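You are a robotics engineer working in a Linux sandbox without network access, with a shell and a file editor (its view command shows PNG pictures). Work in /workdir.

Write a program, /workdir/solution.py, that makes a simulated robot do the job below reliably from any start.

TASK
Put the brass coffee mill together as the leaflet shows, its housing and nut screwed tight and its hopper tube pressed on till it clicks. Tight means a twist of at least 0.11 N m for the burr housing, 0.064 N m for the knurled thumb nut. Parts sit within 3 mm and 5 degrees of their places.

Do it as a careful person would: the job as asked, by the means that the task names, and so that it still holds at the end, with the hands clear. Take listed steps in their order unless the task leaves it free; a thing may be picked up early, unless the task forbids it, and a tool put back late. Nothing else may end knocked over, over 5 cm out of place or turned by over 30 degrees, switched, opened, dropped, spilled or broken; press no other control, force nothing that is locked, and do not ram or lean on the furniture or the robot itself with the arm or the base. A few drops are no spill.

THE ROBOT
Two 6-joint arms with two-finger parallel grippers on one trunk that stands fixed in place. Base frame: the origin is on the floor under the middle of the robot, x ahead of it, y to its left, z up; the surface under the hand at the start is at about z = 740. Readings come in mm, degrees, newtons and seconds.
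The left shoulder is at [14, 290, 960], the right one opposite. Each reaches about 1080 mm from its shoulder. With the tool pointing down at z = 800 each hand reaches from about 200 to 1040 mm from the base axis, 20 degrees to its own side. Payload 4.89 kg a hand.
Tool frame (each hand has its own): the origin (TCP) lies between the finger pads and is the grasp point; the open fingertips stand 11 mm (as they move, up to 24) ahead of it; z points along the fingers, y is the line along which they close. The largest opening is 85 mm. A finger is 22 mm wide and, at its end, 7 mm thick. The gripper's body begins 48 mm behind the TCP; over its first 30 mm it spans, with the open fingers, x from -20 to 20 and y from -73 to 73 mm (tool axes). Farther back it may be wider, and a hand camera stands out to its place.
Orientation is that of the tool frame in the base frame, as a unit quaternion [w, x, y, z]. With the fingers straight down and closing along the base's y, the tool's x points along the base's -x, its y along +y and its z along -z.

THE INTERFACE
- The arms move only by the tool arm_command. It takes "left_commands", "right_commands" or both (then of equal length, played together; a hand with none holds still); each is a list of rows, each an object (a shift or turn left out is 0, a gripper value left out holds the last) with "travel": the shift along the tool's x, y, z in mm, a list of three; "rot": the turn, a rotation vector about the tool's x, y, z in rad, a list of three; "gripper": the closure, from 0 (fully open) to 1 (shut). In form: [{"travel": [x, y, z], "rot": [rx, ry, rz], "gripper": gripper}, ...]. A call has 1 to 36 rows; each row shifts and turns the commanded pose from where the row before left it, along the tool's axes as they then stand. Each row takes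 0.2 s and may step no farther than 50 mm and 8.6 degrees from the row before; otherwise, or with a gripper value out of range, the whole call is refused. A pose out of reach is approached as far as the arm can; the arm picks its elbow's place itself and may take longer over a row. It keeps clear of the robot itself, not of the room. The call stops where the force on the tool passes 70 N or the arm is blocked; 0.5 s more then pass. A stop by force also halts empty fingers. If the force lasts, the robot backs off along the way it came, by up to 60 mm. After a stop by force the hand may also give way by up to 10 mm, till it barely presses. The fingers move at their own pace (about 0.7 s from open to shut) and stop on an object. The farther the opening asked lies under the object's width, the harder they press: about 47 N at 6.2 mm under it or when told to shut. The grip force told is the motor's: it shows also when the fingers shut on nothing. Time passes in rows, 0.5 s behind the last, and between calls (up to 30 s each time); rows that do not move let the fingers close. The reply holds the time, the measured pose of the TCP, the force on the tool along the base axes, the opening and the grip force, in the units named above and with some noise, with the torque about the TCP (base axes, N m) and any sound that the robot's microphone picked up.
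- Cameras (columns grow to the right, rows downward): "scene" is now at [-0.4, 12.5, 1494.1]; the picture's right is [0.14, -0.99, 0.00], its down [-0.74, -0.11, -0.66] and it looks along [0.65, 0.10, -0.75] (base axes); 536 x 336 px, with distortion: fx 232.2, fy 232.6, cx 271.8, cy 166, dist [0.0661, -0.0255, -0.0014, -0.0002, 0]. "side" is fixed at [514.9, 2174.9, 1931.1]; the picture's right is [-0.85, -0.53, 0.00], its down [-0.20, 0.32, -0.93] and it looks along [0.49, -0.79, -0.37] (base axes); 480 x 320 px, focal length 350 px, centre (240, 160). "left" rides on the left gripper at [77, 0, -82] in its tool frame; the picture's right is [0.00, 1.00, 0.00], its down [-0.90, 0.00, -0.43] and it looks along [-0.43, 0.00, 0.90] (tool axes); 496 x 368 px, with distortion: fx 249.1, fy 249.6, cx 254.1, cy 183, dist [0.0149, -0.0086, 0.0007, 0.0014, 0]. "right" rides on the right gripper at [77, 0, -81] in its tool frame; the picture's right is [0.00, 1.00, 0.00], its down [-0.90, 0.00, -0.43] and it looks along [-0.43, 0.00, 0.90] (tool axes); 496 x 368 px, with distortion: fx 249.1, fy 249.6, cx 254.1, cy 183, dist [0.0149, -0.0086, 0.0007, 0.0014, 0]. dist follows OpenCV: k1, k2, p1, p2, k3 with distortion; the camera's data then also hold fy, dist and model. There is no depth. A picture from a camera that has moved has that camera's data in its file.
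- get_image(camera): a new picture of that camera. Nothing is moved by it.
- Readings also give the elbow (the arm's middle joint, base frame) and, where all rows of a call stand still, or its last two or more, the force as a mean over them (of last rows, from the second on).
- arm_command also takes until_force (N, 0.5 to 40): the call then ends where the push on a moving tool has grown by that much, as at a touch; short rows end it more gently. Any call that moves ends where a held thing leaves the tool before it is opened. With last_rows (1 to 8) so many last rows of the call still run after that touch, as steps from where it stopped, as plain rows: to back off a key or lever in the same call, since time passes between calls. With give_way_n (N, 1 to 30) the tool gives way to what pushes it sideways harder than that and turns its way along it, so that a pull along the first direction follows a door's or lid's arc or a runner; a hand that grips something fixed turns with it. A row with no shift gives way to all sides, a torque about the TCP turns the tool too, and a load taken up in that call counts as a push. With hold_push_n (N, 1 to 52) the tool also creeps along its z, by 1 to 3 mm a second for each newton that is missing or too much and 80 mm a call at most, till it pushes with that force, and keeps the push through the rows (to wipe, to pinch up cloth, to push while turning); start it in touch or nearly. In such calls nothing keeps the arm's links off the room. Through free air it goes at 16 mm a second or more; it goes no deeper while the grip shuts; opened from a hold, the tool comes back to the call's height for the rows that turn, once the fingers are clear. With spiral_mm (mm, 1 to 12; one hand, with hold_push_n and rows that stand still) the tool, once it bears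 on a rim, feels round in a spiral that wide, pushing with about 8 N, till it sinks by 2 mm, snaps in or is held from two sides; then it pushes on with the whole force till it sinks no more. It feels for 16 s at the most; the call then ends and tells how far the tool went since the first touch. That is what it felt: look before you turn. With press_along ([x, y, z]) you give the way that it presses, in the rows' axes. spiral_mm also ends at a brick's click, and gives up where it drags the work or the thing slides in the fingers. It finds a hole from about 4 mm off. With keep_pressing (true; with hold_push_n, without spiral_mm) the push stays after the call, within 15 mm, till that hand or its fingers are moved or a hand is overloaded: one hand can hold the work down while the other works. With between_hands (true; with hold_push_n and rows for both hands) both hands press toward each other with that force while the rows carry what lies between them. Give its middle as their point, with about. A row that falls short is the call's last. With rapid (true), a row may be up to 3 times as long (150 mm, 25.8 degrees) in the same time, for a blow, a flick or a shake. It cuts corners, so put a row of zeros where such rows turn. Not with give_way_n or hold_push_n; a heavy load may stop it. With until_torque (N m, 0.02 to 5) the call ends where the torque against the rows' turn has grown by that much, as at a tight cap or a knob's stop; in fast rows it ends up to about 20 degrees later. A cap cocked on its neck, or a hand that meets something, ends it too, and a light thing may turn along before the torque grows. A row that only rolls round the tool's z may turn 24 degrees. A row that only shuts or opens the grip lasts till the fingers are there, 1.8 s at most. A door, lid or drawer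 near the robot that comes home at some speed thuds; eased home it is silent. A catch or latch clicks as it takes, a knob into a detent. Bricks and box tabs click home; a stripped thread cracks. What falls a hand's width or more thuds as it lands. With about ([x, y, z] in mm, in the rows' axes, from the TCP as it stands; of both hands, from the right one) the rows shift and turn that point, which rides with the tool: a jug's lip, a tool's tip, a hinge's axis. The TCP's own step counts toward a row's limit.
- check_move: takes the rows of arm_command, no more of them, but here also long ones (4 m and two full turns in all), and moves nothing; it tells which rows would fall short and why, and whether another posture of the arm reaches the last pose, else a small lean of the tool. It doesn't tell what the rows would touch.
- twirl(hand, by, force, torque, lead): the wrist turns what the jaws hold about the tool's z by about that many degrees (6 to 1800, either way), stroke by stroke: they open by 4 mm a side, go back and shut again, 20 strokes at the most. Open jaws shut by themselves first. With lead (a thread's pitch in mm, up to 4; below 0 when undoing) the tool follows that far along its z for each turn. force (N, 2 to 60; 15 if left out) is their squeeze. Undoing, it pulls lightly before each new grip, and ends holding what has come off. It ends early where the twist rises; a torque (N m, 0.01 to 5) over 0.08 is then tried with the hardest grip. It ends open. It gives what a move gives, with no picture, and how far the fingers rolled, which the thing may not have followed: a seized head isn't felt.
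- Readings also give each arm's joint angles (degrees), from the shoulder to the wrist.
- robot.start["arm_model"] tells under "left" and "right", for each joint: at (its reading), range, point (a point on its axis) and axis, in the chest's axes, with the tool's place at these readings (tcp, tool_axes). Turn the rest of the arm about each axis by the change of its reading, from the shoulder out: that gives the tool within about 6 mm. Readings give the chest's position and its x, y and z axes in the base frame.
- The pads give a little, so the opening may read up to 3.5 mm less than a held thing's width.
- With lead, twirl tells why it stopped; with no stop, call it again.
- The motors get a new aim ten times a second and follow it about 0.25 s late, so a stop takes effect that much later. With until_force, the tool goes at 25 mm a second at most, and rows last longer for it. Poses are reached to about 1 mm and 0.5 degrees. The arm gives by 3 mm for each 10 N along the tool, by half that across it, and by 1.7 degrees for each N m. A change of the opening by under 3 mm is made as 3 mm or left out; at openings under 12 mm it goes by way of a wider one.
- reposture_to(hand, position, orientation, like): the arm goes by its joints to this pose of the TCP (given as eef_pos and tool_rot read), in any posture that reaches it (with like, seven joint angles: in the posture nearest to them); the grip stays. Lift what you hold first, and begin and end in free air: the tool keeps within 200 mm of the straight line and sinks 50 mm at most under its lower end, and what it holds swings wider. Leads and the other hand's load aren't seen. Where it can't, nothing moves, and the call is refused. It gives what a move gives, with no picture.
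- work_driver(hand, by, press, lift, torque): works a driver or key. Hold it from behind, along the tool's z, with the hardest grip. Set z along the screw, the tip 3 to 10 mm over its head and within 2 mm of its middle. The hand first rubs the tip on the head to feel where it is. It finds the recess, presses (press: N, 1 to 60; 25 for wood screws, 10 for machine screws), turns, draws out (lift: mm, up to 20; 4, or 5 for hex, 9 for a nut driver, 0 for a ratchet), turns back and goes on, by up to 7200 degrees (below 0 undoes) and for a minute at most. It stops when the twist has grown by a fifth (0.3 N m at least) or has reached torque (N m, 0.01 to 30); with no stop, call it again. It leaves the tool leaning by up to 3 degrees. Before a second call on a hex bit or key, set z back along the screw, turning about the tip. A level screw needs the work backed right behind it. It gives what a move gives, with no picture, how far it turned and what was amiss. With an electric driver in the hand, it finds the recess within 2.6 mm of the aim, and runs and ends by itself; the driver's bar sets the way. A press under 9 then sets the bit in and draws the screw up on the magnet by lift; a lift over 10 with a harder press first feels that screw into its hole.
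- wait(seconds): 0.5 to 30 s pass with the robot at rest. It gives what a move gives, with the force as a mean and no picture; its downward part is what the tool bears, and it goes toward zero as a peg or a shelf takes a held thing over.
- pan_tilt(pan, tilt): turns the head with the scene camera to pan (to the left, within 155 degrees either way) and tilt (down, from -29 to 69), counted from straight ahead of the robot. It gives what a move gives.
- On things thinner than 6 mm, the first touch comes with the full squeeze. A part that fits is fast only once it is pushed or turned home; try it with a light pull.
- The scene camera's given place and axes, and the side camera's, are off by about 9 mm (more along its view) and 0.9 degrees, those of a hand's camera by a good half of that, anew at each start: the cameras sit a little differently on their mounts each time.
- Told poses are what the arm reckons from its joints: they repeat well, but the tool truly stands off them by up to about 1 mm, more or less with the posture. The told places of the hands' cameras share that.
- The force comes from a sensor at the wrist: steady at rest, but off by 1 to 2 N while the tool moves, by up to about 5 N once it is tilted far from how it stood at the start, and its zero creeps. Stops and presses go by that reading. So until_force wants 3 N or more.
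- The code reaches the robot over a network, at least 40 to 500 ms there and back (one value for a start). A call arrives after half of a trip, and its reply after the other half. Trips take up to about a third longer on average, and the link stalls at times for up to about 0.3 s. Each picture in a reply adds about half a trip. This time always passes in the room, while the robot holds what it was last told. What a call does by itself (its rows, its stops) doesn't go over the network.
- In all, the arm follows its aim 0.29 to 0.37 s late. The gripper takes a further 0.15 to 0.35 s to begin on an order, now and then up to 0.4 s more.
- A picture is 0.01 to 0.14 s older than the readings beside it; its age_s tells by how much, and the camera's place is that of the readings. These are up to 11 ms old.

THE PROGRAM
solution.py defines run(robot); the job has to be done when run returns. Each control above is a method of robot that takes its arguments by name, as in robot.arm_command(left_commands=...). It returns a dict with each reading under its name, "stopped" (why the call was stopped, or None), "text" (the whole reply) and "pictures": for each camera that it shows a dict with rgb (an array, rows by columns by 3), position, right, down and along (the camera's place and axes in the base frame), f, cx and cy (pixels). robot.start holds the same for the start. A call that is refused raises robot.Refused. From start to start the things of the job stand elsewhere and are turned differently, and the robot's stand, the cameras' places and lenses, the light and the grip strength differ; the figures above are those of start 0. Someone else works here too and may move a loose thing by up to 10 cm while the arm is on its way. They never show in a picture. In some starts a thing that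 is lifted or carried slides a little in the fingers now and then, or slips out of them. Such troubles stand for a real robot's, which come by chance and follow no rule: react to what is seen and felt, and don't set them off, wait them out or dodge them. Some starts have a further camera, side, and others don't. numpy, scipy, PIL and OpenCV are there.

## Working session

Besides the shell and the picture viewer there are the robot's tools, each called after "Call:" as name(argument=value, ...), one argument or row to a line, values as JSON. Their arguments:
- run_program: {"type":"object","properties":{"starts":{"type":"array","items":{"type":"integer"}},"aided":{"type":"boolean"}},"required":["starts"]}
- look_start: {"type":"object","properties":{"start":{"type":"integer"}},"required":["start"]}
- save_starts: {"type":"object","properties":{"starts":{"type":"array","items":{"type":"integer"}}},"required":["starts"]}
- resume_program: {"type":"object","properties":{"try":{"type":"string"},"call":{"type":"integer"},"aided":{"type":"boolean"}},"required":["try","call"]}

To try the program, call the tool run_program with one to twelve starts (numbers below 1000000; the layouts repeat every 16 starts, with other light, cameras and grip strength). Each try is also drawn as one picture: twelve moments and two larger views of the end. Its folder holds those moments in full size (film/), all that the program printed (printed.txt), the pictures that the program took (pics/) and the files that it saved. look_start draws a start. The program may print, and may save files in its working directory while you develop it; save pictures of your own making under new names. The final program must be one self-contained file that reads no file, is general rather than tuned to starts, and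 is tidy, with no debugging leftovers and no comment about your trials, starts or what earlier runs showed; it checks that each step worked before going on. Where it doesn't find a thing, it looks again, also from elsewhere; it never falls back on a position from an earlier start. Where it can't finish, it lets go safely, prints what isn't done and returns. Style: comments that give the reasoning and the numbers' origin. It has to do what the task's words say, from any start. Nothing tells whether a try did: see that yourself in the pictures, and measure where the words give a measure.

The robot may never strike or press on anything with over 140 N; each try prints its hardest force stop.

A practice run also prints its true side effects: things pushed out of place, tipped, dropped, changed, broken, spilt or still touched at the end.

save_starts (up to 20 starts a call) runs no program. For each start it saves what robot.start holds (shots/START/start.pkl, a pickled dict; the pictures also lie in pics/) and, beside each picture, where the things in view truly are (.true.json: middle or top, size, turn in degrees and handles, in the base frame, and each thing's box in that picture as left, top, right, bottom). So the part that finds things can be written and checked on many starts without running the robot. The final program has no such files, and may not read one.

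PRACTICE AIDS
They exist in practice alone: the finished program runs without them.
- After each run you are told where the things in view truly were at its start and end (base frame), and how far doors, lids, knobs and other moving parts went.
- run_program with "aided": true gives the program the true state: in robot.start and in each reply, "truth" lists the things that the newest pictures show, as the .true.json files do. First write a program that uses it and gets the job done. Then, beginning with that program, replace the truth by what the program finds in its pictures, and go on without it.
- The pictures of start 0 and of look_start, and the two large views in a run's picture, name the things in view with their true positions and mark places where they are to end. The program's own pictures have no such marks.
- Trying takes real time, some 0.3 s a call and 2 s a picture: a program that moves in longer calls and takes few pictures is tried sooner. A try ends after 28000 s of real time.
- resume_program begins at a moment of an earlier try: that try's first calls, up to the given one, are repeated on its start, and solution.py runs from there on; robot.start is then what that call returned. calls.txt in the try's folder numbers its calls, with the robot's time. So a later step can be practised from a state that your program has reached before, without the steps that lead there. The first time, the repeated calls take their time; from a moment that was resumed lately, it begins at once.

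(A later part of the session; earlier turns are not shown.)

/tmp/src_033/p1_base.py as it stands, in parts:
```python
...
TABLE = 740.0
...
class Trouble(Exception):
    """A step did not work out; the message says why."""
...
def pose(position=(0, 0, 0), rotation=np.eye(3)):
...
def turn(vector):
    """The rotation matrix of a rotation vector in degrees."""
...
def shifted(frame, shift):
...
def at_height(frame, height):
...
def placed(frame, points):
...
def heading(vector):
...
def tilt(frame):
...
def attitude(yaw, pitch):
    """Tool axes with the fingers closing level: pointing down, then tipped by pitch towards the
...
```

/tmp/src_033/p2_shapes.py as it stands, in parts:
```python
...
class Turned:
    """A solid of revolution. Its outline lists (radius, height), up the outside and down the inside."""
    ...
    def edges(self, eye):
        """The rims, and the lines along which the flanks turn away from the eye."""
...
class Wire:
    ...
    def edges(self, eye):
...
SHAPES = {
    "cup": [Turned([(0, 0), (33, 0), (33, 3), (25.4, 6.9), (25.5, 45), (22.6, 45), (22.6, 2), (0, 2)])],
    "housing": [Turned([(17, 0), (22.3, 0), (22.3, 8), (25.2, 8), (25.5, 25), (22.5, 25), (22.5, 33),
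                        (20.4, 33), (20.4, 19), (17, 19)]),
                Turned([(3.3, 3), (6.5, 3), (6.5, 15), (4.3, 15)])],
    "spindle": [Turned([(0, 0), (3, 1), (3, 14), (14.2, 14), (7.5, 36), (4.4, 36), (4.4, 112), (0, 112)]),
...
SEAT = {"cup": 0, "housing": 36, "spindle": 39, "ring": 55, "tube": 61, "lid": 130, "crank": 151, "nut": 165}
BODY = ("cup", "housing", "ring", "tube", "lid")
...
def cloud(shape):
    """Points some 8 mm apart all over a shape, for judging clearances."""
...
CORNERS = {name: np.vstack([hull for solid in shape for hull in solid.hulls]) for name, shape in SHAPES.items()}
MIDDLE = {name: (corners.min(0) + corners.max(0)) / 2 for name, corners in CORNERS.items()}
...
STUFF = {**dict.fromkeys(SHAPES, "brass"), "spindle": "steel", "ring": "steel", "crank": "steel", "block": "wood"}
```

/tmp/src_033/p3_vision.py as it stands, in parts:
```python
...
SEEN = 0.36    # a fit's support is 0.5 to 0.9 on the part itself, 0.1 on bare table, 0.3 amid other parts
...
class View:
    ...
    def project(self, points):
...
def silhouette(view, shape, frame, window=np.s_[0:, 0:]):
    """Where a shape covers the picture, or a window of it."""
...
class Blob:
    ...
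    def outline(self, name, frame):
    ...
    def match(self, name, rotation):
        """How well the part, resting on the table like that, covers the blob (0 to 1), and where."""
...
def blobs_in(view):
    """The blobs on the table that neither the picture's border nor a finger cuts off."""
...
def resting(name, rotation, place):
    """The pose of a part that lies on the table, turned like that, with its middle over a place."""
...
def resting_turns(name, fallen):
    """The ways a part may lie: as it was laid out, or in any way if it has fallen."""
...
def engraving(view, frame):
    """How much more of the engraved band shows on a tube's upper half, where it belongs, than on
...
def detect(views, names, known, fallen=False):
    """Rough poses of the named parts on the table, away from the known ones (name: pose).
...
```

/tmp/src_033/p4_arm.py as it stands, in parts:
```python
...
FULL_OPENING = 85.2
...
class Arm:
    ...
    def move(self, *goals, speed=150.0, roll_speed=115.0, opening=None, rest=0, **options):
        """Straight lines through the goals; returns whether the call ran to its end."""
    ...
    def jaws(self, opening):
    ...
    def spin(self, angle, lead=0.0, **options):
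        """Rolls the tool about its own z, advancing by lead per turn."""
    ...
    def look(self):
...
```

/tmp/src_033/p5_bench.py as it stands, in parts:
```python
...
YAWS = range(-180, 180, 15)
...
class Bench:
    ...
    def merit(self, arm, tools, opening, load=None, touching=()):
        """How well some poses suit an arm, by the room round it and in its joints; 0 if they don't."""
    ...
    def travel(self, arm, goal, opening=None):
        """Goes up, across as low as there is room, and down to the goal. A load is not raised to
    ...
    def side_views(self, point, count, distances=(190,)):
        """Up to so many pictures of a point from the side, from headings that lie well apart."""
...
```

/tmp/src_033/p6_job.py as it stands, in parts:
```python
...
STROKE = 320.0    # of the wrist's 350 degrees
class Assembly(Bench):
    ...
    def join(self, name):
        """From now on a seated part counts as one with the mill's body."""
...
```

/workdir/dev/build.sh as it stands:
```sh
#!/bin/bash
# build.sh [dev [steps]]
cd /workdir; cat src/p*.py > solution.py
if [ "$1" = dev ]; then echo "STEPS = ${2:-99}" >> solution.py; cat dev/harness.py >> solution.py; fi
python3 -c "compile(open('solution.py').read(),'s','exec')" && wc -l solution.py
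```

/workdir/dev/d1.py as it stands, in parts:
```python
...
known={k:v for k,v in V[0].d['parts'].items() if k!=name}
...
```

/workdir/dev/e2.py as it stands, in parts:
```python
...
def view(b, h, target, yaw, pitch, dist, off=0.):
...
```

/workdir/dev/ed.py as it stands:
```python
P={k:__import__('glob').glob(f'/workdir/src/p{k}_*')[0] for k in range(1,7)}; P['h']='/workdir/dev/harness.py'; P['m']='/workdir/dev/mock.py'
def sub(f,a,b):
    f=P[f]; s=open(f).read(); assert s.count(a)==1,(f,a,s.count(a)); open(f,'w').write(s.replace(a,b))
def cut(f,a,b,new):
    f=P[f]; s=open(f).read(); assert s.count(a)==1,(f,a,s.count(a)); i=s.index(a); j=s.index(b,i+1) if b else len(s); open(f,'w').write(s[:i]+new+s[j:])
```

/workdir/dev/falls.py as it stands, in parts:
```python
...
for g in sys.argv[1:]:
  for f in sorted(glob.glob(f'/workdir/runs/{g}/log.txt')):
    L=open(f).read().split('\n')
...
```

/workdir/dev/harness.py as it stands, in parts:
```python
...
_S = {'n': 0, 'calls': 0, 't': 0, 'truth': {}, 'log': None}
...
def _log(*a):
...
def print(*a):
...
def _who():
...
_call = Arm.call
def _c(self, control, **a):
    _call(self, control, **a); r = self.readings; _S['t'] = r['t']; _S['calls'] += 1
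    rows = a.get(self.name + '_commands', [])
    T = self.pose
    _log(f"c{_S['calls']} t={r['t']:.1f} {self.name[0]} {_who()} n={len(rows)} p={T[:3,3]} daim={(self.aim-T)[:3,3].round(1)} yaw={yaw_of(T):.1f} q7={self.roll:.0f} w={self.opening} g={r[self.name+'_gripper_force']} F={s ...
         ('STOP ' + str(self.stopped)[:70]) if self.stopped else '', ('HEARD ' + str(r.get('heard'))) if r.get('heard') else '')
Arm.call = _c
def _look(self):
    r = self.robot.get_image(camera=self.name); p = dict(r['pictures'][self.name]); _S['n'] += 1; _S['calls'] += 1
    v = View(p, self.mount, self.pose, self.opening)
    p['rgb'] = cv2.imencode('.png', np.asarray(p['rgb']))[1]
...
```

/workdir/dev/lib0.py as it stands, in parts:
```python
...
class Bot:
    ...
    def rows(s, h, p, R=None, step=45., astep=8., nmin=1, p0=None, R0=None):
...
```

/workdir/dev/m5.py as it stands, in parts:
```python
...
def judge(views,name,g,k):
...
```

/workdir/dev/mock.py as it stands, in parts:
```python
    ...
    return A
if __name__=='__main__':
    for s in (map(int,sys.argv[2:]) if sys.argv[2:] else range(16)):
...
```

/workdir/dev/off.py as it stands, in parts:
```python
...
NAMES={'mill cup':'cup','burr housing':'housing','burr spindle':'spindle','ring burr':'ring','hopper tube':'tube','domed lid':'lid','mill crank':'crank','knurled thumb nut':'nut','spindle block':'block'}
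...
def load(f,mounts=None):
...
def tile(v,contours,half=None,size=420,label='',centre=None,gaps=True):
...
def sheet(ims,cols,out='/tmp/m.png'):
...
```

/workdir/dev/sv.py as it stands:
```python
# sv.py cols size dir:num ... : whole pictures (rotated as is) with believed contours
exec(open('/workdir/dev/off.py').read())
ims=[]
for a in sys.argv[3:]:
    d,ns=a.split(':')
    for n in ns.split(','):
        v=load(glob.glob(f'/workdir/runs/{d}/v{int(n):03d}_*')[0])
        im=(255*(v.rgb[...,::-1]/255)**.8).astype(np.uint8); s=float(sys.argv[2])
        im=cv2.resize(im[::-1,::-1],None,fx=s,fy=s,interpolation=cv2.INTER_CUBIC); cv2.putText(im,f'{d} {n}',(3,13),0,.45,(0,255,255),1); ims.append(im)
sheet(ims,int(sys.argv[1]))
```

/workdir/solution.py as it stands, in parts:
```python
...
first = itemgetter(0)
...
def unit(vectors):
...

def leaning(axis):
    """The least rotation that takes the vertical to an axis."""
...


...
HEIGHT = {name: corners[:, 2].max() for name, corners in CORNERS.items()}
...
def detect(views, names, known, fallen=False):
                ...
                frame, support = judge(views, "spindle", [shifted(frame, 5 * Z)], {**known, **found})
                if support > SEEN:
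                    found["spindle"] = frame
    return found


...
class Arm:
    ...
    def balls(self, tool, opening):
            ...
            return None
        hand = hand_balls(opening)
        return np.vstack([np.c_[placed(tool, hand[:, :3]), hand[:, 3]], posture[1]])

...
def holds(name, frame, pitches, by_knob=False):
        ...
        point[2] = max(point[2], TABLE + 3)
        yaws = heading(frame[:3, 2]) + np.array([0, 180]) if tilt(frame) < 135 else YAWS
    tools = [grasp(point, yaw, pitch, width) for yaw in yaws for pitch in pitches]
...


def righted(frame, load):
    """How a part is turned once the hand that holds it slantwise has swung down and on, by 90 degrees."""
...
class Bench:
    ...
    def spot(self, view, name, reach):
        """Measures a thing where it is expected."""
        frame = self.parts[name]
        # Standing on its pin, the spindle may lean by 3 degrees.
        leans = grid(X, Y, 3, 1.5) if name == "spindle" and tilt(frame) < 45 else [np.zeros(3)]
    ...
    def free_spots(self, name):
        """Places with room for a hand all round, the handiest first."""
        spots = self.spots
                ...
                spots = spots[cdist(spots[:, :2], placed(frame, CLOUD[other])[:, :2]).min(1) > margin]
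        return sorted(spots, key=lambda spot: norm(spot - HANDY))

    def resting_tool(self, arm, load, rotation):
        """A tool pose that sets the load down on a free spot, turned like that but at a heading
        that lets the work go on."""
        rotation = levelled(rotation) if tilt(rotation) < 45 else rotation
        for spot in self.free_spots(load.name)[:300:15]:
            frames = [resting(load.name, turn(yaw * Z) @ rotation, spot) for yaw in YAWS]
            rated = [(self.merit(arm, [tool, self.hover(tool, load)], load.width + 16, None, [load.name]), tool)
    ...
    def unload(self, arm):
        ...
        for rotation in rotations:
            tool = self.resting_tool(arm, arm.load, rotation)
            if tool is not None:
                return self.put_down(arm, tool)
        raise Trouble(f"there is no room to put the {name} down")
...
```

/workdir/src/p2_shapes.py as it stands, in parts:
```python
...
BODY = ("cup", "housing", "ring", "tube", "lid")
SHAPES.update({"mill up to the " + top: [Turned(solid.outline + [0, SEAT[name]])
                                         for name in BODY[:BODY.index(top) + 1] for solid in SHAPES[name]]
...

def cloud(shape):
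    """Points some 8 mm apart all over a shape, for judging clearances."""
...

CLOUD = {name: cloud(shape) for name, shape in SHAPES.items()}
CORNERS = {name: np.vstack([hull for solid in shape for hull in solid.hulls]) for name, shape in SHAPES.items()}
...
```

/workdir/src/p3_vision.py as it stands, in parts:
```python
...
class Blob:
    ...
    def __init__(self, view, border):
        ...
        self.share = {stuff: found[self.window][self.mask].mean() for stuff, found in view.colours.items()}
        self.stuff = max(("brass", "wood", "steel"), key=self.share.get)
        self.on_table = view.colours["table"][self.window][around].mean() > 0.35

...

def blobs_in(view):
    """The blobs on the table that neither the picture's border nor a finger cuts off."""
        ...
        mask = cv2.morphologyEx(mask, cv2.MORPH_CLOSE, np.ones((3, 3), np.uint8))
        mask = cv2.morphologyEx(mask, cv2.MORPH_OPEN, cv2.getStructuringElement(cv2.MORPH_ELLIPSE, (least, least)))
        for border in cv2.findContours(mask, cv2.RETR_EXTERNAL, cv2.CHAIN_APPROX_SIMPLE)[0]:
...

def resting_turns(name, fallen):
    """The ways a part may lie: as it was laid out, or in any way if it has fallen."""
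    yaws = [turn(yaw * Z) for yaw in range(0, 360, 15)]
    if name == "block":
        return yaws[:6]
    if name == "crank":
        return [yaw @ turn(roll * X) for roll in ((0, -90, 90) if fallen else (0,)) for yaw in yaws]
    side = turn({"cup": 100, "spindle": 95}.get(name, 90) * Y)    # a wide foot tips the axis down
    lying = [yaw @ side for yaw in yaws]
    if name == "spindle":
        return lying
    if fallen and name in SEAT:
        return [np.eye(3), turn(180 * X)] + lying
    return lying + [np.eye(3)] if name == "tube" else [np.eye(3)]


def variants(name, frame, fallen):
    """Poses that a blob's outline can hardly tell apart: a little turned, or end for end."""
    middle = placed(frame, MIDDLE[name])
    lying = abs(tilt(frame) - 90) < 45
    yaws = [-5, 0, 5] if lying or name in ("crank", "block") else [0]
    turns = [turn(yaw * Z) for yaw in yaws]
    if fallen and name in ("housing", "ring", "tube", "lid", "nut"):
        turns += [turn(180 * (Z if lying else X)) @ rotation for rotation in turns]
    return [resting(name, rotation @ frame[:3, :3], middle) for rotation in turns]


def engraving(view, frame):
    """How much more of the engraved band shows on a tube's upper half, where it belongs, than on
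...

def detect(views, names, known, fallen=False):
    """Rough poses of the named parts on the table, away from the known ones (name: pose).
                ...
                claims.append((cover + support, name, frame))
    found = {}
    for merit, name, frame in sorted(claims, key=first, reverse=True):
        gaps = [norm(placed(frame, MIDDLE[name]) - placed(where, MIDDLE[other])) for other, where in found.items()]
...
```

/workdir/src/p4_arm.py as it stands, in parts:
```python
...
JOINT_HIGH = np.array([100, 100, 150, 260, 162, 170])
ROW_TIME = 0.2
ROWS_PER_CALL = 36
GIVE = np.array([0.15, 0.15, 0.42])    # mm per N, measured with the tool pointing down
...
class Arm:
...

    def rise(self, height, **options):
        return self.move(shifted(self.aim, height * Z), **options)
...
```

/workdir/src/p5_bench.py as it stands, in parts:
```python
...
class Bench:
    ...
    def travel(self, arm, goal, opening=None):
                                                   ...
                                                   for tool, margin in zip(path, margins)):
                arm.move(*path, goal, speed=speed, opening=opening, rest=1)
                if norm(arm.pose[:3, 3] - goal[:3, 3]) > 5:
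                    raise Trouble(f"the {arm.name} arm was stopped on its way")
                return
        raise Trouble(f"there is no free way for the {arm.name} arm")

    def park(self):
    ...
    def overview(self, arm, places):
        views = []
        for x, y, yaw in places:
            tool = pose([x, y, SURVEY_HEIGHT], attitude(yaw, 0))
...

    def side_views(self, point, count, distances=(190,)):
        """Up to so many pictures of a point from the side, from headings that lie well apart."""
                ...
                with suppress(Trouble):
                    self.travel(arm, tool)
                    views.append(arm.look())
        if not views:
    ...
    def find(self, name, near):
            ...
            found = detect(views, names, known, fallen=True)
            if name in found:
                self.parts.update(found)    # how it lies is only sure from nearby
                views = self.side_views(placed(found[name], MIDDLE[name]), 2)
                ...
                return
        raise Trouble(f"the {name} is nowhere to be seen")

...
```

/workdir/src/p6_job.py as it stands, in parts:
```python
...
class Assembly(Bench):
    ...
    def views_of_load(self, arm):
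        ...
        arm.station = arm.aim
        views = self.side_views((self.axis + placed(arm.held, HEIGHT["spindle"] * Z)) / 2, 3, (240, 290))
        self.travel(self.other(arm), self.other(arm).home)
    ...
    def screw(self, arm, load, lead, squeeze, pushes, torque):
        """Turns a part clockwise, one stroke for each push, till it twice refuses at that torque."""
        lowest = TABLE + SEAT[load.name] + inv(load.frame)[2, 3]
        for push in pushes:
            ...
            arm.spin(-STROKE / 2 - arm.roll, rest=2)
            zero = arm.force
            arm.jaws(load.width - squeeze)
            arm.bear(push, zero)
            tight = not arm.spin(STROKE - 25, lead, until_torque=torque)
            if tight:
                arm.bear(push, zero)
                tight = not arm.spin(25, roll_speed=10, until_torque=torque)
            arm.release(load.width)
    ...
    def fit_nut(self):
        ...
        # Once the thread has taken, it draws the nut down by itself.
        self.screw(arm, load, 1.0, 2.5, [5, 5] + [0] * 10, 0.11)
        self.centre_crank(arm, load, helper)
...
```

```bash
cd /workdir && python3 - <<'E'
exec(open('dev/ed.py').read())
cut(2,'SHAPES.update({"mill up to the "','def cloud(shape)','''

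def joined(names):
    """The shape of parts put together. The flush seams on its flank do not show, so they are no edges."""
    solids = [Turned(solid.outline + [0, SEAT[name]]) for name in names for solid in SHAPES[name]]
    top = max(z for solid in solids for r, z in solid.outline if r > 25)
    for solid in solids:
        radii, heights = norm(solid.rims[:, :2], axis=1), solid.rims[:, 2]
        solid.rims = solid.rims[(radii < 25) | (heights < 10) | (heights >= top)]
    return solids


''')
sub(2,'CLOUD = {name','SHAPES.update({"mill up to the " + top: joined(BODY[:BODY.index(top) + 1]) for top in BODY[1:]})\nCLOUD = {name')

# aim drift
sub(4,'''    def rise(self, height, **options):''','''    def trim(self):
        """Small errors add up over the rows. Out of touch, the reading shows where they have led."""
        miss = self.pose[:3, 3] - self.aim[:3, 3]
        if abs(miss).max() > 0.8:    # up to that, it is the arm's own scatter
            goal, self.aim = self.aim, shifted(self.aim, miss)
            self.move(goal, rest=1)

    def rise(self, height, **options):''')
sub(5,'''                arm.move(*path, goal, speed=speed, opening=opening, rest=1)
                if norm(arm.pose[:3, 3] - goal[:3, 3]) > 5:
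                    raise Trouble(f"the {arm.name} arm was stopped on its way")
                return
''','''                arm.move(*path, goal, speed=speed, opening=opening, rest=1)
                if arm.stopped or norm(arm.pose[:3, 3] - goal[:3, 3]) > 20:
                    arm.aim = arm.pose
                    raise Trouble(f"the {arm.name} arm was stopped on its way")
                return arm.trim()
''')
cut(6,'''        lowest = TABLE + SEAT[load.name]''','''            zero = arm.force
            arm.jaws(load.width - squeeze)''','''        lowest, height = TABLE + SEAT[load.name] + inv(load.frame)[2, 3], arm.aim[2, 3]
        for push in pushes:
            # The hand follows the part down, but must not grip what is underneath.
            height = max(lowest, min(height, arm.aim[2, 3]) if push else 0)
            arm.move(at_height(arm.aim, height))
            arm.spin(-STROKE / 2 - arm.roll, rest=2)
            arm.trim()
''')
sub(6,"arm.spin(STROKE - 25, lead","arm.spin(STROKE - 40, lead")
sub(6,"arm.spin(25, roll_speed=10","arm.spin(45, roll_speed=10")
sub(6,"[5, 5] + [0] * 10","[5, 5] + [0] * 12")

# side views
cut(5,"    def side_views(self","        views = []\n        for merit, arm, tool",'''    def side_views(self, point, count, distances=(210,)):
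        """Up to so many pictures of a point from the side, from headings that lie well apart."""
        tools = [pose(point, attitude(yaw, 40)) @ pose(-CAMERA - distance * SIGHT)
                 for distance in distances for yaw in YAWS]
        rated = [(self.merit(arm, [tool], FULL_OPENING), arm, tool) for arm in self.arms if not arm.load for tool in tools]
''')
sub(5,'''                    self.travel(arm, tool)
                    views.append(arm.look())''','''                    self.travel(arm, tool, FULL_OPENING)
                    views.append(arm.look())''')
sub(4,"ROW_TIME = 0.2\n","CAMERA, SIGHT = np.array([77, 0, -82]), np.array([-0.43, 0, 0.9])    # the hand camera's place and axis\nROW_TIME = 0.2\n")
sub(6,"3, (240, 290))","3, (250, 300))")

# detection
cut(3,"def blobs_in(view):","        mask = cv2.morphologyEx(mask, cv2.MORPH_OPEN, cv2.getStructuringElement",'''def blobs_in(view, known):
    """The blobs on the table that neither the picture's border nor a finger cuts off. The known
    things (name: pose) are blanked out, since what is sought may have rolled up against one."""
    masks = view.colours
    fingers = silhouette(view, *view.fingers)
    blank = sum((silhouette(view, SHAPES[name], frame) for name, frame in known.items()), np.zeros(fingers.shape))
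    blank = cv2.dilate(blank, np.ones((3, 3))) > 0
    # What is thinner than 5 pixels is a seam of the table, unless it is bright steel: the spindle's shaft.
    for stuffs, least in (("brass", "wood"), 5), (("steel", "dark", "wood"), 5), (("steel",), 2):
        mask = np.any([masks[stuff] for stuff in stuffs], 0).astype(np.uint8)
        mask = cv2.morphologyEx(mask, cv2.MORPH_CLOSE, np.ones((3, 3), np.uint8)) * ~blank
''')
cut(3,"def resting_turns(name, fallen):","def engraving(",'''def resting_turns(name, fallen):
    """The sides on which a part may lie: as it was laid out, or any if it has fallen. For each
    side, the rotations that differ in outline."""
    yaws = [turn(yaw * Z) for yaw in range(0, 360, 15)]
    if name == "block":
        return [yaws[:6]]
    if name == "crank":
        return [yaws @ turn(roll * X) for roll in ((0, -90, 90) if fallen else (0,))]
    lying = yaws @ turn({"cup": 100, "spindle": 95}.get(name, 90) * Y)    # a wide foot tips the axis down
    if name == "spindle":
        return [lying]
    if fallen and name in SEAT:
        return [[np.eye(3)], [turn(180 * X)], lying]
    return [[np.eye(3)]] + [lying] * (name == "tube")


def variants(name, frame, fallen):
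    """Poses that a blob's outline can hardly tell apart: a little turned, or end for end."""
    lying = abs(tilt(frame) - 90) < 45
    yaws = [-5, 0, 5] if lying or name in ("crank", "block") else [0]
    if fallen and lying and name in ("housing", "ring", "tube", "lid", "nut"):
        yaws += [175, 180, 185]
    return [resting(name, turn(yaw * Z) @ frame[:3, :3], placed(frame, MIDDLE[name])) for yaw in yaws]


''')
cut(3,"def detect(views, names, known, fallen=False):","    found = {}\n",'''def detect(views, names, known, fallen=False, near=None):
    """Rough poses of the named parts on the table, among the known ones (name: pose), and if
    so asked only near a point. Each blob suggests poses, and the edges judge them."""
    blobs = [blob for view in views for blob in blobs_in(view, known)]
    claims = []
    for name, rotations in [(name, rotations) for name in names for rotations in resting_turns(name, fallen)]:
        matches = [max((blob.match(name, rotation) for rotation in rotations), key=first)
                   for blob in blobs if blob.stuff == STUFF[name]]
        places = []
        for cover, frame in sorted(matches, key=first, reverse=True):
            place = placed(frame, MIDDLE[name])
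            wanted = near is None or norm((place - near)[:2]) < 60
            if wanted and cover > 0.45 and all(norm(place - other) > 15 for other in places):
                places.append(place)
                frame, support = judge(views, name, variants(name, frame, fallen), known)
                claims.append((cover + support, name, frame))
''')
cut(5,'''            if name in found:
                self.parts.update(found)    # how it lies''','''        raise Trouble(f"the {name} is nowhere to be seen")''','''            if name in found:    # whether that is it, and how it lies, is only sure from nearby
                corners = placed(found[name], CORNERS[name])
                top = np.append(placed(found[name], MIDDLE[name])[:2], corners[:, 2].max())
                found = detect(views + self.side_views(top, 2), names, known, fallen=True, near=top)
            if name in found:
                return self.parts.update(found)
''')
E
cat dev/m5.py | head -30; cat dev/d1.py
```

```text
# detection test on saved survey views: m5.py glob...
exec(open('/workdir/dev/off.py').read())
import time
names=list(SEAT)+['block']
_j=judge; LOG=[]
def judge(views,name,g,k):
    r=_j(views,name,g,k); LOG.append((name,placed(r[0],MIDDLE[name]),sys._getframe(1).f_locals.get('cover'),r[1],len(g))); return r
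for d in sorted(sum((glob.glob('/workdir/runs/'+a) for a in sys.argv[1:]),[])):
    M={'left':np.eye(4),'right':np.eye(4)}
    V=[load(f,M) for f in sorted(glob.glob(d+'/v*survey.pkl')+glob.glob(d+'/v00[1-8]*overview.pkl'))]
    tr={}; [tr.update(v.truth) for v in V]; tr['block']=shifted(tr['spindle'],-5*Z)
    for a in M: calibrate_roughly([v for v in V if v.arm==a])
    t1=time.time(); LOG.clear()
    F=detect([v for v in V if (v.rgb.min(2)>250).mean()<.04],names,{}); t2=time.time()
    o=[]
    for n in names:
        ok=[(c+s,c,s) for m,p,c,s,_ in LOG if m==n and norm(p-placed(tr[n],MIDDLE[n]))<20] or [(0,0,0)]
        bad=[(c+s,c,s) for m,p,c,s,_ in LOG if m==n and norm(p-placed(tr[n],MIDDLE[n]))>20] or [(0,0,0)]
        e=norm(F[n][:3,3]-tr[n][:3,3]) if n in F else 999
        if n=='tube' and n in F: e=norm(placed(F[n],MIDDLE[n])-placed(tr[n],MIDDLE[n]))
        o.append('%s%s %.0f+%.0f/%.0f'%(n[:3],' BAD%.0f'%e if e>8 else '',100*max(ok)[1],100*max(ok)[2],100*max(bad)[0]))
    print(d.split('/')[-1],*o,f'{t2-t1:.1f}s')
exec(open('/workdir/dev/off.py').read())
d,name=sys.argv[1:3]
V=[load(glob.glob(f'runs/{d}/v{int(n):03d}_*')[0]) for n in sys.argv[3].split(',')]
known={k:v for k,v in V[0].d['parts'].items() if k!=name}
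for v in V:
    t=v.truth.get(name)
    for b in blobs_in(v):
        if t is not None and norm(b.middle-v.project(placed(t,MIDDLE[name])))<40:
            c,F=max((b.match(name,r) for r in resting_turns(name,True)),key=first)
            print(v.file[-17:-12],b.stuff,{k:round(x,2) for k,x in b.share.items()},b.mask.sum(),'known',round(max((b.outline(*p)&b.mask).sum()/b.mask.sum() for p in known.items()),2),f'cover {c:.2f} sup {judge(V,name,variants(name,F,True),known)[1]:.2f}',placed(F,MIDDLE[name]).round())
print({k:placed(F,MIDDLE[k]) for k,F in detect(V,[name],known,True).items()})
```

```bash
cd /workdir && cat > dev/fd.py <<'E'
# fd.py 'globs' : re-run detection on the logged find episodes
exec(open('/workdir/dev/off.py').read())
import re,time
_j=judge; LOG=[]
def judge(views,name,g,k):
    r=_j(views,name,g,k); LOG.append((sys._getframe(1).f_locals.get('cover'),r[1],r[0],name)); return r
def episodes(d):
    name=None; cur=[]
    for l in open(d+'/log.txt'):
        if l[0]=='v' and re.match(r'v\d+ (overview|side_views)<(find|survey)',l) and name: cur.append(l[:4])
        elif cur and (l[0] in 'v#'): yield name,cur; cur=[]
        m=re.match(r'## t=\d+ Trying again: the (.*?) (is not|has not)',l) or re.match(r'   sits (\w+) False',l)
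        if m: name=m[1]
def show(n,F): return f"t{tilt(F):.0f}h{heading(F[:3,2] if 45<tilt(F)<135 else F[:3,0]):.0f}"
if __name__=='__main__':
  for d in sorted(sum((glob.glob('/workdir/runs/'+a) for a in sys.argv[1:]),[])):
    seen=set()
    for name,ns in episodes(d):
        V=[load(glob.glob(f'{d}/{n}_*')[0]) for n in ns]
        O=[v for v in V if 'overview' in v.file]; S=[v for v in V if 'side' in v.file][-2:]
        tr={}; [tr.update(v.truth) for v in V]; T=tr.get(name); tt=[(t['tilt'],t['centre']) for v in V for t in v.d['truth'] or [] if NAMES.get(t['name'])==name]
        key=(name,str(np.round(np.array(tt[-1][1])/20)) if tt else '')
        if key in seen: continue
        seen.add(key)
        names=[name,'block'] if name=='spindle' else [name]
        known={k:f for k,f in V[0].d['parts'].items() if k not in names}
        o=f"{d.split('/')[-1][1:].replace('start','')} {ns[0]} {name} "+(f"t{tt[-1][0]} z{tt[-1][1][2]:.0f}" if tt else '?'); near=None
        for W in (O,O+S) if S else (O,):
            LOG.clear(); F=detect(W,names,known,True,near)
            o+=' | '+' '.join(f"{100*c:.0f}+{100*s:.0f}{show(n,G)}"+('X' if tt and norm((placed(G,MIDDLE[n])-tt[-1][1])[:2])>15 else '') for c,s,G,n in sorted([x for x in LOG if x[3]==name],key=lambda x:-x[0]-x[1])[:3])
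            if name not in F: o+=' NONE'; break
            near=placed(F[name],MIDDLE[name])
        print(o,flush=True)
E
(python3 dev/fd.py '033_start[1]*' 032_start4 032_start10 031_start2 031_start1 > /tmp/a.txt & python3 dev/fd.py '033_start[2-9]*' > /tmp/b.txt; wait; cat /tmp/a.txt /tmp/b.txt)
```

```text
31_1 v033 tube t90 z765 | 95+66t90h-46 64+26t0h0 64+24t0h0X
31_2 v012 cup t0 z22 |  NONE
31_2 v039 housing t135 z767 |  NONE
32_10 v041 tube t90 z765 | 64+24t90h53 52+29t180h0 52+27t180h0X NONE
32_4 v028 spindle t82 z762 |  NONE
33_10 v047 lid t0 z750 | 93+81t0h-0 93+72t180h0 76+43t90h176 | 96+79t0h-0 93+57t180h-0 76+34t90h-174X
33_11 v060 crank t3 z907 | 50+23t90h59X 52+21t0h131X 51+11t0h155X NONE
33_12 v029 ring t0 z752 | 93+77t0h-0 93+56t180h0 87+47t90h141 | 96+78t0h-0 96+55t180h-0 87+39t90h-22
33_15 v011 cup t0 z762 | 96+74t0h0 88+68t180h0 86+38t100h-20 | 96+77t0h-0 88+44t180h0 86+32t100h-17
33_15 v016 cup t0 z762 | 98+73t0h-0 88+66t180h0 85+35t100h-45 | 98+77t0h0 88+40t180h-0 85+28t100h-51
33_15 v047 tube t90 z766 | 81+60t90h20 68+31t0h0 68+29t180h-0 | 81+65t90h20 68+21t180h0 68+20t0h-0
33_15 v074 crank t4 z907 | 72+27t0h66X 68+30t90h-24X 66+23t0h66X | 72+20t0h59X 68+10t90h-30X 46+7t90h140X
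33_2 v014 housing t0 z756 | 94+66t0h-0 93+65t180h0 93+44t90h-141 | 94+60t0h0 93+51t180h-0 93+32t90h50X
33_2 v020 housing t0 z756 | 95+66t180h0 94+66t0h0 93+42t90h14 | 94+61t0h0 95+53t180h0 93+29t90h8
33_2 v072 crank t4 z907 |  NONE
33_2 v105 crank t1 z908 | 59+21t0h-55X 50+28t90h31X NONE
33_2 v129 crank t90 z749 | 75+63t90h-76 64+42t0h-156 46+34t90h116X | 75+69t90h-71 64+42t0h-156 46+29t90h120
33_2 v155 mill up to the lid ? |  NONE
33_3 v013 housing t0 z756 | 93+60t0h0 93+57t180h0 93+40t90h-155 | 93+60t0h0 93+50t180h0 93+31t90h-155
33_3 v061 crank t90 z749 | 45+46t0h36 46+19t0h94X | 45+35t0h39 NONE
33_3 v073 crank t90 z749 | 69+68t90h-124 | 69+59t90h-124
33_3 v082 crank t0 z756 | 75+72t0h-110 54+58t90h-25 | 75+64t0h-111 62+43t90h-21
33_30 v011 cup t0 z762 | 91+72t0h0 83+61t180h-0 85+39t100h-19 | 97+76t0h-0 83+42t180h-0 85+31t100h-20
33_4 v030 ring t0 z752 | 99+83t0h-0 98+71t180h-0 85+45t90h-59 | 99+71t0h-0 98+52t180h0 88+29t90h-114
33_4 v065 nut t0 z746 | 91+80t0h0 91+78t180h0 90+61t90h-25 | 96+76t0h0 96+72t180h-0 90+46t90h155
33_5 v051 lid t0 z881 |  NONE
33_6 v051 lid t0 z750 | 98+84t0h-0 97+68t180h0 71+45t90h171 | 98+81t0h0 97+57t180h0 71+32t90h160X
33_6 v063 crank t0 z756 | 81+72t0h91 45+50t90h13 | 81+59t0h90 55+37t90h-176 45+36t90h10
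33_9 v011 cup t0 z762 | 96+72t0h-0 90+63t180h-0 88+38t100h1 | 97+71t0h0 90+39t180h-0 88+35t100h6
33_9 v020 housing t0 z756 | 94+68t0h-0 94+66t180h-0 88+36t90h-16 | 94+58t0h-0 94+50t180h-0 88+22t90h160
33_9 v040 spindle t0 z847 | 28+10t0h80X NONE
33_9 v061 tube t90 z766 | 91+56t90h141 71+21t0h0 71+21t180h-0
```

```bash
cd /workdir && python3 dev/sv.py 4 0.75 032_start10:41,42 032_start4:28,29 031_start2:39 033_start3:61,63,64; grep -A14 "^v028" runs/032_start4/log.txt | grep "^v\|##" | cut -c1-100; grep -A14 "^v041" runs/032_start10/log.txt | grep "^v\|##" | cut -c1-100
```

```text
v028 overview<find cup [650, 7] z740 y-31 t0; spindle [613, -51] z732 y4 t82; lid [631, -69] z740 y-
v029 overview<find tube [512, -10] z740 y88 t90 sq=-12
v030 slant_views<find lid [631, -69] z740 y-16 t0 sq=-12
v031 slant_views<find spindle [613, -51] z732 y4 t82; ring [610, -179] z740 y165 t0; lid [631, -69] 
v032 slant_views<sits spindle [613, -51] z732 y4 t82; ring [610, -179] z740 y165 t0; lid [631, -69] 
v033 reach_for<take cup [650, 7] z740 y-31 t0; spindle [613, -51] z732 y4 t82; lid [631, -69] z740 y
v041 overview<find cup [567, 41] z740 y-45 t0; spindle [567, 41] z779 y-73 t0; ring [568, 41] z795 y
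v042 overview<find cup [567, 41] z740 y-45 t0; spindle [567, 41] z779 y-73 t0; ring [568, 41] z795 y
v043 slant_views<find nut [630, 96] z740 y2 t0 sq=20
v044 slant_views<find crank [563, -153] z740 y-53 t0 sq=20
v045 slant_views<sits crank [563, -153] z740 y-53 t0 sq=20
v046 reach_for<take cup [567, 41] z740 y-45 t0; spindle [567, 41] z779 y-73 t0; ring [568, 41] z795 
```

View /tmp/m.png

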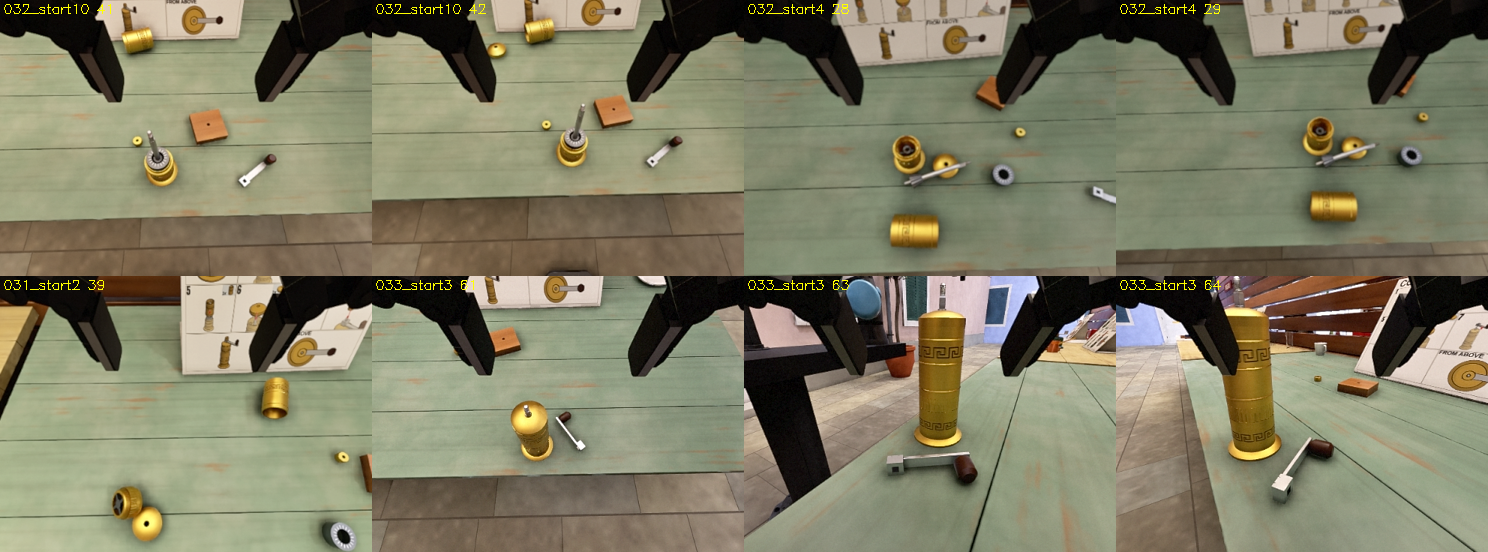

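```bash
cd /workdir && cat > /tmp/q.py <<'E'
exec(open('/workdir/dev/off.py').read())
ims=[]
for d,n,p in (('033_start3',61,(708,-166,749)),('033_start3',63,(708,-166,749)),('033_start3',64,(708,-166,749)),('032_start4',28,(613,-51,762)),('033_start2',129,(633,-306,749))):
    v=load(glob.glob(f'/workdir/runs/{d}/v{n:03d}_*')[0]); p=np.array(p,float); c=v.project(p); h=85*250/norm(v.pose[:3,3]-p)
    class E: pixels=np.array([[-99,-99.]])
    ims.append(tile(v,[E],h,280,'',c)); m=v.colours; im=np.zeros_like(v.rgb)+255
    for k,col in dict(table=(0,120,0),dark=(40,40,40),brass=(255,220,0),wood=(200,0,0),steel=(0,100,255)).items(): im[m[k]]=col
    v.rgb=im; ims.append(tile(v,[E],h,280,'',c))
sheet(ims[::2]+ims[1::2],5)
E
python3 /tmp/q.py
```

```text
(no output)
```

View /tmp/m.png

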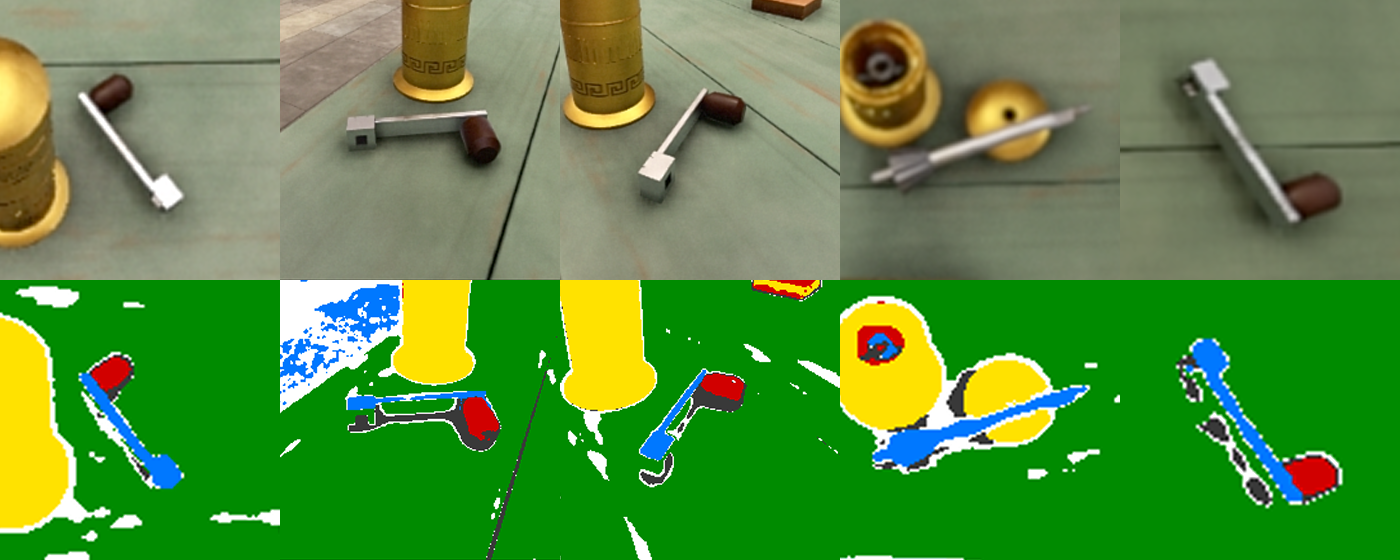

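```bash
cd /workdir && python3 - <<'E'
exec(open('dev/ed.py').read())
cut(3,"    blank = sum((silhouette","        mask = cv2.morphologyEx(mask, cv2.MORPH_OPEN, cv2.getStructuringElement",'''    blanks = {name: cv2.dilate(np.uint8(silhouette(view, SHAPES[name], frame)), None) for name, frame in known.items()}
    # What is thinner than 5 pixels is a seam of the table, unless it is bright steel: a shaft or an arm.
    for stuffs, least in (("brass", "wood"), 5), (("steel", "dark", "wood"), 5), (("steel", "wood"), 2), (("steel",), 2):
        mask = np.any([masks[stuff] for stuff in stuffs], 0).astype(np.uint8)
        mask = cv2.morphologyEx(mask, cv2.MORPH_CLOSE, np.ones((3, 3), np.uint8))
        for name in known:
            mask &= ~(blanks[name] * (STUFF[name] in stuffs))
''')
sub(3,'''        self.stuff = max(("brass", "wood", "steel"), key=self.share.get)
''','')
sub(3,"if blob.stuff == STUFF[name]]","if blob.share[STUFF[name]] > 0.2]")
sub(3,'''                claims.append((cover + support, name, frame))
''','''                claims += [(cover + support, name, frame)] * bool(support > SEEN)
''')
E
(python3 dev/fd.py '033_start[1]*' 032_start4 032_start10 031_start2 031_start1 > /tmp/a.txt; python3 dev/m5.py '033_start?' >> /tmp/a.txt ) & (python3 dev/fd.py '033_start[2-9]*' > /tmp/b.txt; python3 dev/m5.py '033_start??' >> /tmp/b.txt); wait; cat /tmp/a.txt /tmp/b.txt | grep -E "crank|spindle|mill|NONE|033_"
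```

```text
31_2 v012 cup t0 z22 |  NONE
31_2 v039 housing t135 z767 |  NONE
32_10 v041 tube t90 z765 | 64+24t90h53 52+29t180h0 52+27t180h0X NONE
32_4 v028 spindle t82 z762 | 57+52t95h-71
33_11 v060 crank t3 z907 | 69+24t0h153X 60+28t0h154X 55+25t90h60X NONE
33_15 v074 crank t4 z907 | 61+26t0h64X 61+24t0h60X 56+27t0h60X NONE
033_start2 cup 97+80/116 hou 97+61/125 spi 7+58/92 rin 95+76/0 tub 95+63/113 lid 98+82/157 cra 76+66/0 nut 94+82/0 blo 92+73/0 7.0s
033_start3 cup 98+77/121 hou 98+72/128 spi 7+51/86 rin 92+70/0 tub 96+63/131 lid 97+78/148 cra 80+66/71 nut 80+72/0 blo 90+69/0 8.3s
033_start4 cup 97+77/120 hou 96+67/123 spi 5+47/88 rin 93+69/0 tub 96+66/123 lid 98+81/157 cra 77+69/0 nut 95+75/0 blo 91+66/0 5.5s
033_start5 cup 96+76/116 hou 98+69/113 spi 6+59/81 rin 91+67/0 tub 97+66/137 lid 96+72/145 cra 71+60/0 nut 82+86/0 blo 95+69/69 5.8s
033_start6 cup 98+79/104 hou 93+56/112 spi 7+47/93 rin 95+70/0 tub 93+61/132 lid 97+77/129 cra 79+67/78 nut 79+68/0 blo 90+68/0 6.8s
033_start8 cup 98+79/110 hou 94+59/125 spi 4+52/96 rin 98+85/0 tub 93+62/132 lid 98+76/136 cra 80+68/0 nut 92+77/0 blo 93+70/0 6.0s
033_start9 cup 97+73/97 hou 91+47/111 spi 8+48/84 rin 96+66/0 tub 91+56/112 lid 96+68/128 cra 88+61/0 nut 94+79/0 blo 92+67/0 7.0s
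33_2 v072 crank t4 z907 |  NONE
33_2 v105 crank t1 z908 | 65+29t0h-56X 58+24t0h-57X NONE
33_2 v129 crank t90 z749 | 75+63t90h-76 64+42t0h-156 46+34t90h116X | 75+69t90h-71 64+42t0h-156 46+29t90h120
33_2 v155 mill up to the lid ? | 62+39t0h-0 | 96+74t0h0 62+33t0h0
33_3 v061 crank t90 z749 | 58+71t90h-55 55+52t0h35 | 58+63t90h-54 55+37t0h35
33_3 v073 crank t90 z749 | 69+68t90h-124 | 69+59t90h-124 49+35t90h70
33_3 v082 crank t0 z756 | 75+72t0h-110 54+58t90h-25 | 75+64t0h-111 62+43t90h-21
33_5 v051 lid t0 z881 |  NONE
33_6 v063 crank t0 z756 | 81+72t0h91 45+50t90h13 | 81+59t0h90 55+37t90h-176 45+36t90h10
33_9 v040 spindle t0 z847 | 7+10t0h80X NONE
033_start10 cup 97+78/101 hou 92+55/107 spi 7+60/86 rin 89+69/0 tub 93+69/144 lid 94+74/145 cra 72+71/70 nut 82+74/68 blo 90+69/0 8.7s
033_start11 cup 96+76/99 hou 93+54/120 spi 6+52/87 rin 96+70/59 tub 91+60/113 lid 92+73/131 cra 73+64/73 nut 86+75/0 blo 95+69/0 6.3s
033_start12 cup 98+75/106 hou 92+60/126 spi 5+54/90 rin 94+71/0 tub 96+64/130 lid 97+76/159 cra 81+68/0 nut 84+79/0 blo 88+71/0 7.3s
033_start15 cup 97+75/113 hou 89+53/121 spi 7+41/91 rin 90+74/70 tub 91+67/122 lid 97+77/143 cra 81+66/0 nut 73+61/0 blo 91+65/0 7.6s
033_start30 cup 90+73/103 hou 94+59/115 spi 8+48/0 rin 93+69/0 tub 91+58/122 lid 94+69/132 cra 67+57/73 nut 72+53/0 blo 88+68/64 6.6s
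```

```bash
cd /workdir && python3 - <<'E'
exec(open('dev/ed.py').read())
sub(3,'''                if support > SEEN:
                    found["spindle"] = frame''','''                if support > 0.25:    # the wood's grain alone gives about 0.1
                    found["spindle"] = frame''')
sub(5,'''def righted(frame, load):''','''def end_holds(name, frame, pitches):
    """Holds on the two ends of a lying part, for when it has rolled up against something."""
    width = 14 if name == "crank" else HEIGHT[name]
    point = placed(frame, width / 2 * Z)
    point[2] = max(TABLE + GRIPS[name][0] - 18, TABLE + 3)
    tools = [grasp(point, heading(frame[:3, 2]) + yaw, pitch, width) for yaw in (-90, 90) for pitch in pitches]
    return [(tool, Load(name, inv(tool) @ frame, width)) for tool in tools if lies(frame) and width < 80]


def righted(frame, load):''')
sub(1,'''def leaning(axis):''','''def lies(frame):
    return abs(tilt(frame) - 90) < 45


def leaning(axis):''')
sub(3,'''    lying = abs(tilt(frame) - 90) < 45
    yaws = [-5, 0, 5] if lying or name in ("crank", "block") else [0]
    if fallen and lying and''','''    yaws = [-5, 0, 5] if lies(frame) or name in ("crank", "block") else [0]
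    if fallen and lies(frame) and''')
sub(5,"if tilt(frame) < 135 else YAWS","if lies(frame) else YAWS")
sub(4,"hand = hand_balls(opening)","hand = hand_balls(min(opening, FULL_OPENING))")
sub(5,'''"""Places with room for a hand all round, the handiest first."""''','''"""Places with room for a hand all round."""''')
sub(5,"        return sorted(spots, key=lambda spot: norm(spot - HANDY))\n","        return spots\n")
sub(5,'''    def resting_tool(self, arm, load, rotation):
        """A tool pose that sets the load down on a free spot, turned like that but at a heading
        that lets the work go on."""''','''    def resting_tool(self, arm, load, rotation, near):
        """A tool pose that sets the load down on a free spot near a place, turned like that but at
        a heading that lets the work go on."""''')
sub(5,'''        for spot in self.free_spots(load.name)[:300:15]:
''','''        spots = sorted(self.free_spots(load.name), key=lambda spot: norm(spot - near))
        for spot in spots[:300:15] + spots[300:1500:80]:
''')
sub(5,"self.resting_tool(arm, arm.load, rotation)","self.resting_tool(arm, arm.load, rotation, arm.held[:3, 3])")
cut(5,'''        frame = self.parts[name]
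        plans = [(arm, load, righted''','''            if tool is not None:
                self.take(arm, load)''','''        frame, pitches = self.parts[name], (-40, -20, 0, 20, 40)
        plans = [(arm, load, righted(frame, load)) for arm, load in self.ranked(useful_holds(name, frame))
                 if tilt(frame) > 45]
        for choices in holds(name, frame, pitches, by_knob=name == "crank"), end_holds(name, frame, pitches):
            plans += [(arm, load, frame[:3, :3]) for arm, load in self.ranked(choices)]
        # A lying part is taken only a short way, as it would roll off if it fell while on the move.
        middle = placed(frame, MIDDLE[name])
        near = middle + 50 * unit(HANDY - middle) if lies(frame) else HANDY
        for arm, load, rotation in plans:
            tool = self.resting_tool(arm, load, rotation, near)
''')
s=open('dev/harness.py').read()
s=s.replace('''def _c(self, control, **a):
    _call(self, control, **a);''','''def _c(self, control, **a):
    rows = a.get(self.name + '_commands', []); drop = False
    if CHAOS and self.load and _who().startswith('travel') and len(rows) > 5 and self.load.name in CHAOS:
        rng = _S.setdefault('rng', np.random.default_rng(int(self.readings['t'] * 1000))); done = _S.setdefault('dropped', set())
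        if self.load.name not in done and rng.random() < CHAOS[self.load.name]:
            done.add(self.load.name); k = int(rng.integers(0, len(rows) - 4)); del rows[k + 5:]; drop = True
            rows[k]['gripper'] = max(0, 1 - (self.load.width + 22) / 85.2); _log('## chaos', self.load.name)
    _call(self, control, **a)
    if drop: self.stopped = 'left the (chaos)'; self.aim = self.pose
    pass;''')
open('dev/harness.py','w').write(s)
E
sed -i 's|echo "STEPS = ${2:-99}" >> solution.py;|echo "STEPS = ${2:-99}; CHAOS = dict(${3})" >> solution.py;|' dev/build.sh
sed -i "s/^    if a.load.name=='spindle': print.*/    if a.load.name=='spindle': print([int(wrapped(yaw_of(v.tool)-yaw_of(a.aim))) for v in V[:-1]],end=' ')/" dev/mock.py
(python3 dev/mock.py 0 0 1 2 3 4 5 6 7 > /tmp/a.txt & python3 dev/mock.py 0 8 9 10 11 12 13 14 15 > /tmp/b.txt; wait; cat /tmp/a.txt /tmp/b.txt)
```

```text
[96, -24, 21] 0  ok [640.04 -20.04] ['cup', 'tube', 'tube'] 469s cpu 7
[109, 34, -10] 1  ok [667.07  19.94] ['cup', 'tube'] 479s cpu 6
[-116, -26, 19] 2  ok [582.95 -90.01] ['cup', 'tube', 'tube', 'crank'] 513s cpu 7
[96, 51, -8] 3  ok [676.95 -89.97] ['cup', 'tube'] 460s cpu 7
[113, 24, -21] 4  ok [616.94  19.97] ['cup', 'tube'] 458s cpu 7
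[-103, 31, -14] 5  ok [ 625. -144.] ['tube', 'tube'] 460s cpu 7
[83, 23, -21] 6  ok [647.94 -69.97] ['cup', 'tube'] 463s cpu 8
[-80, 54, 9] 7  ok [572.38  40.02] ['cup', 'tube'] 463s cpu 8
[62, -27, 17] 8  ok [627. 138.] ['tube'] 449s cpu 7
[-99, -24, 20] 9  ok [640.95  -0.01] ['cup', 'tube'] 455s cpu 6
[-74, 60, 15] 10  ok [567.93  39.99] ['cup', 'tube'] 465s cpu 8
[118, 28, -16] 11  ok [633.84  69.96] ['cup', 'tube', 'tube'] 493s cpu 8
[-77, 42, -2] 12  ok [637.96  40.02] ['cup', 'tube', 'tube', 'crank'] 535s cpu 10
[46, -43, 1] 13  ok [683.02 -79.99] ['cup', 'tube'] 471s cpu 8
[-110, -50, 10] 14  ok [688.05  -0.03] ['cup', 'tube', 'tube'] 501s cpu 7
[-118, -28, 17] 15  ok [614.81 -60.05] ['cup', 'tube'] 462s cpu 7
```

```bash
cd /workdir && dev/build.sh dev 99 "cup=.3,housing=.35,spindle=.35,ring=.35,tube=.3,lid=.35,crank=.35,nut=.4" && cp -r src /tmp/src_034
```

```text
1797 solution.py
```

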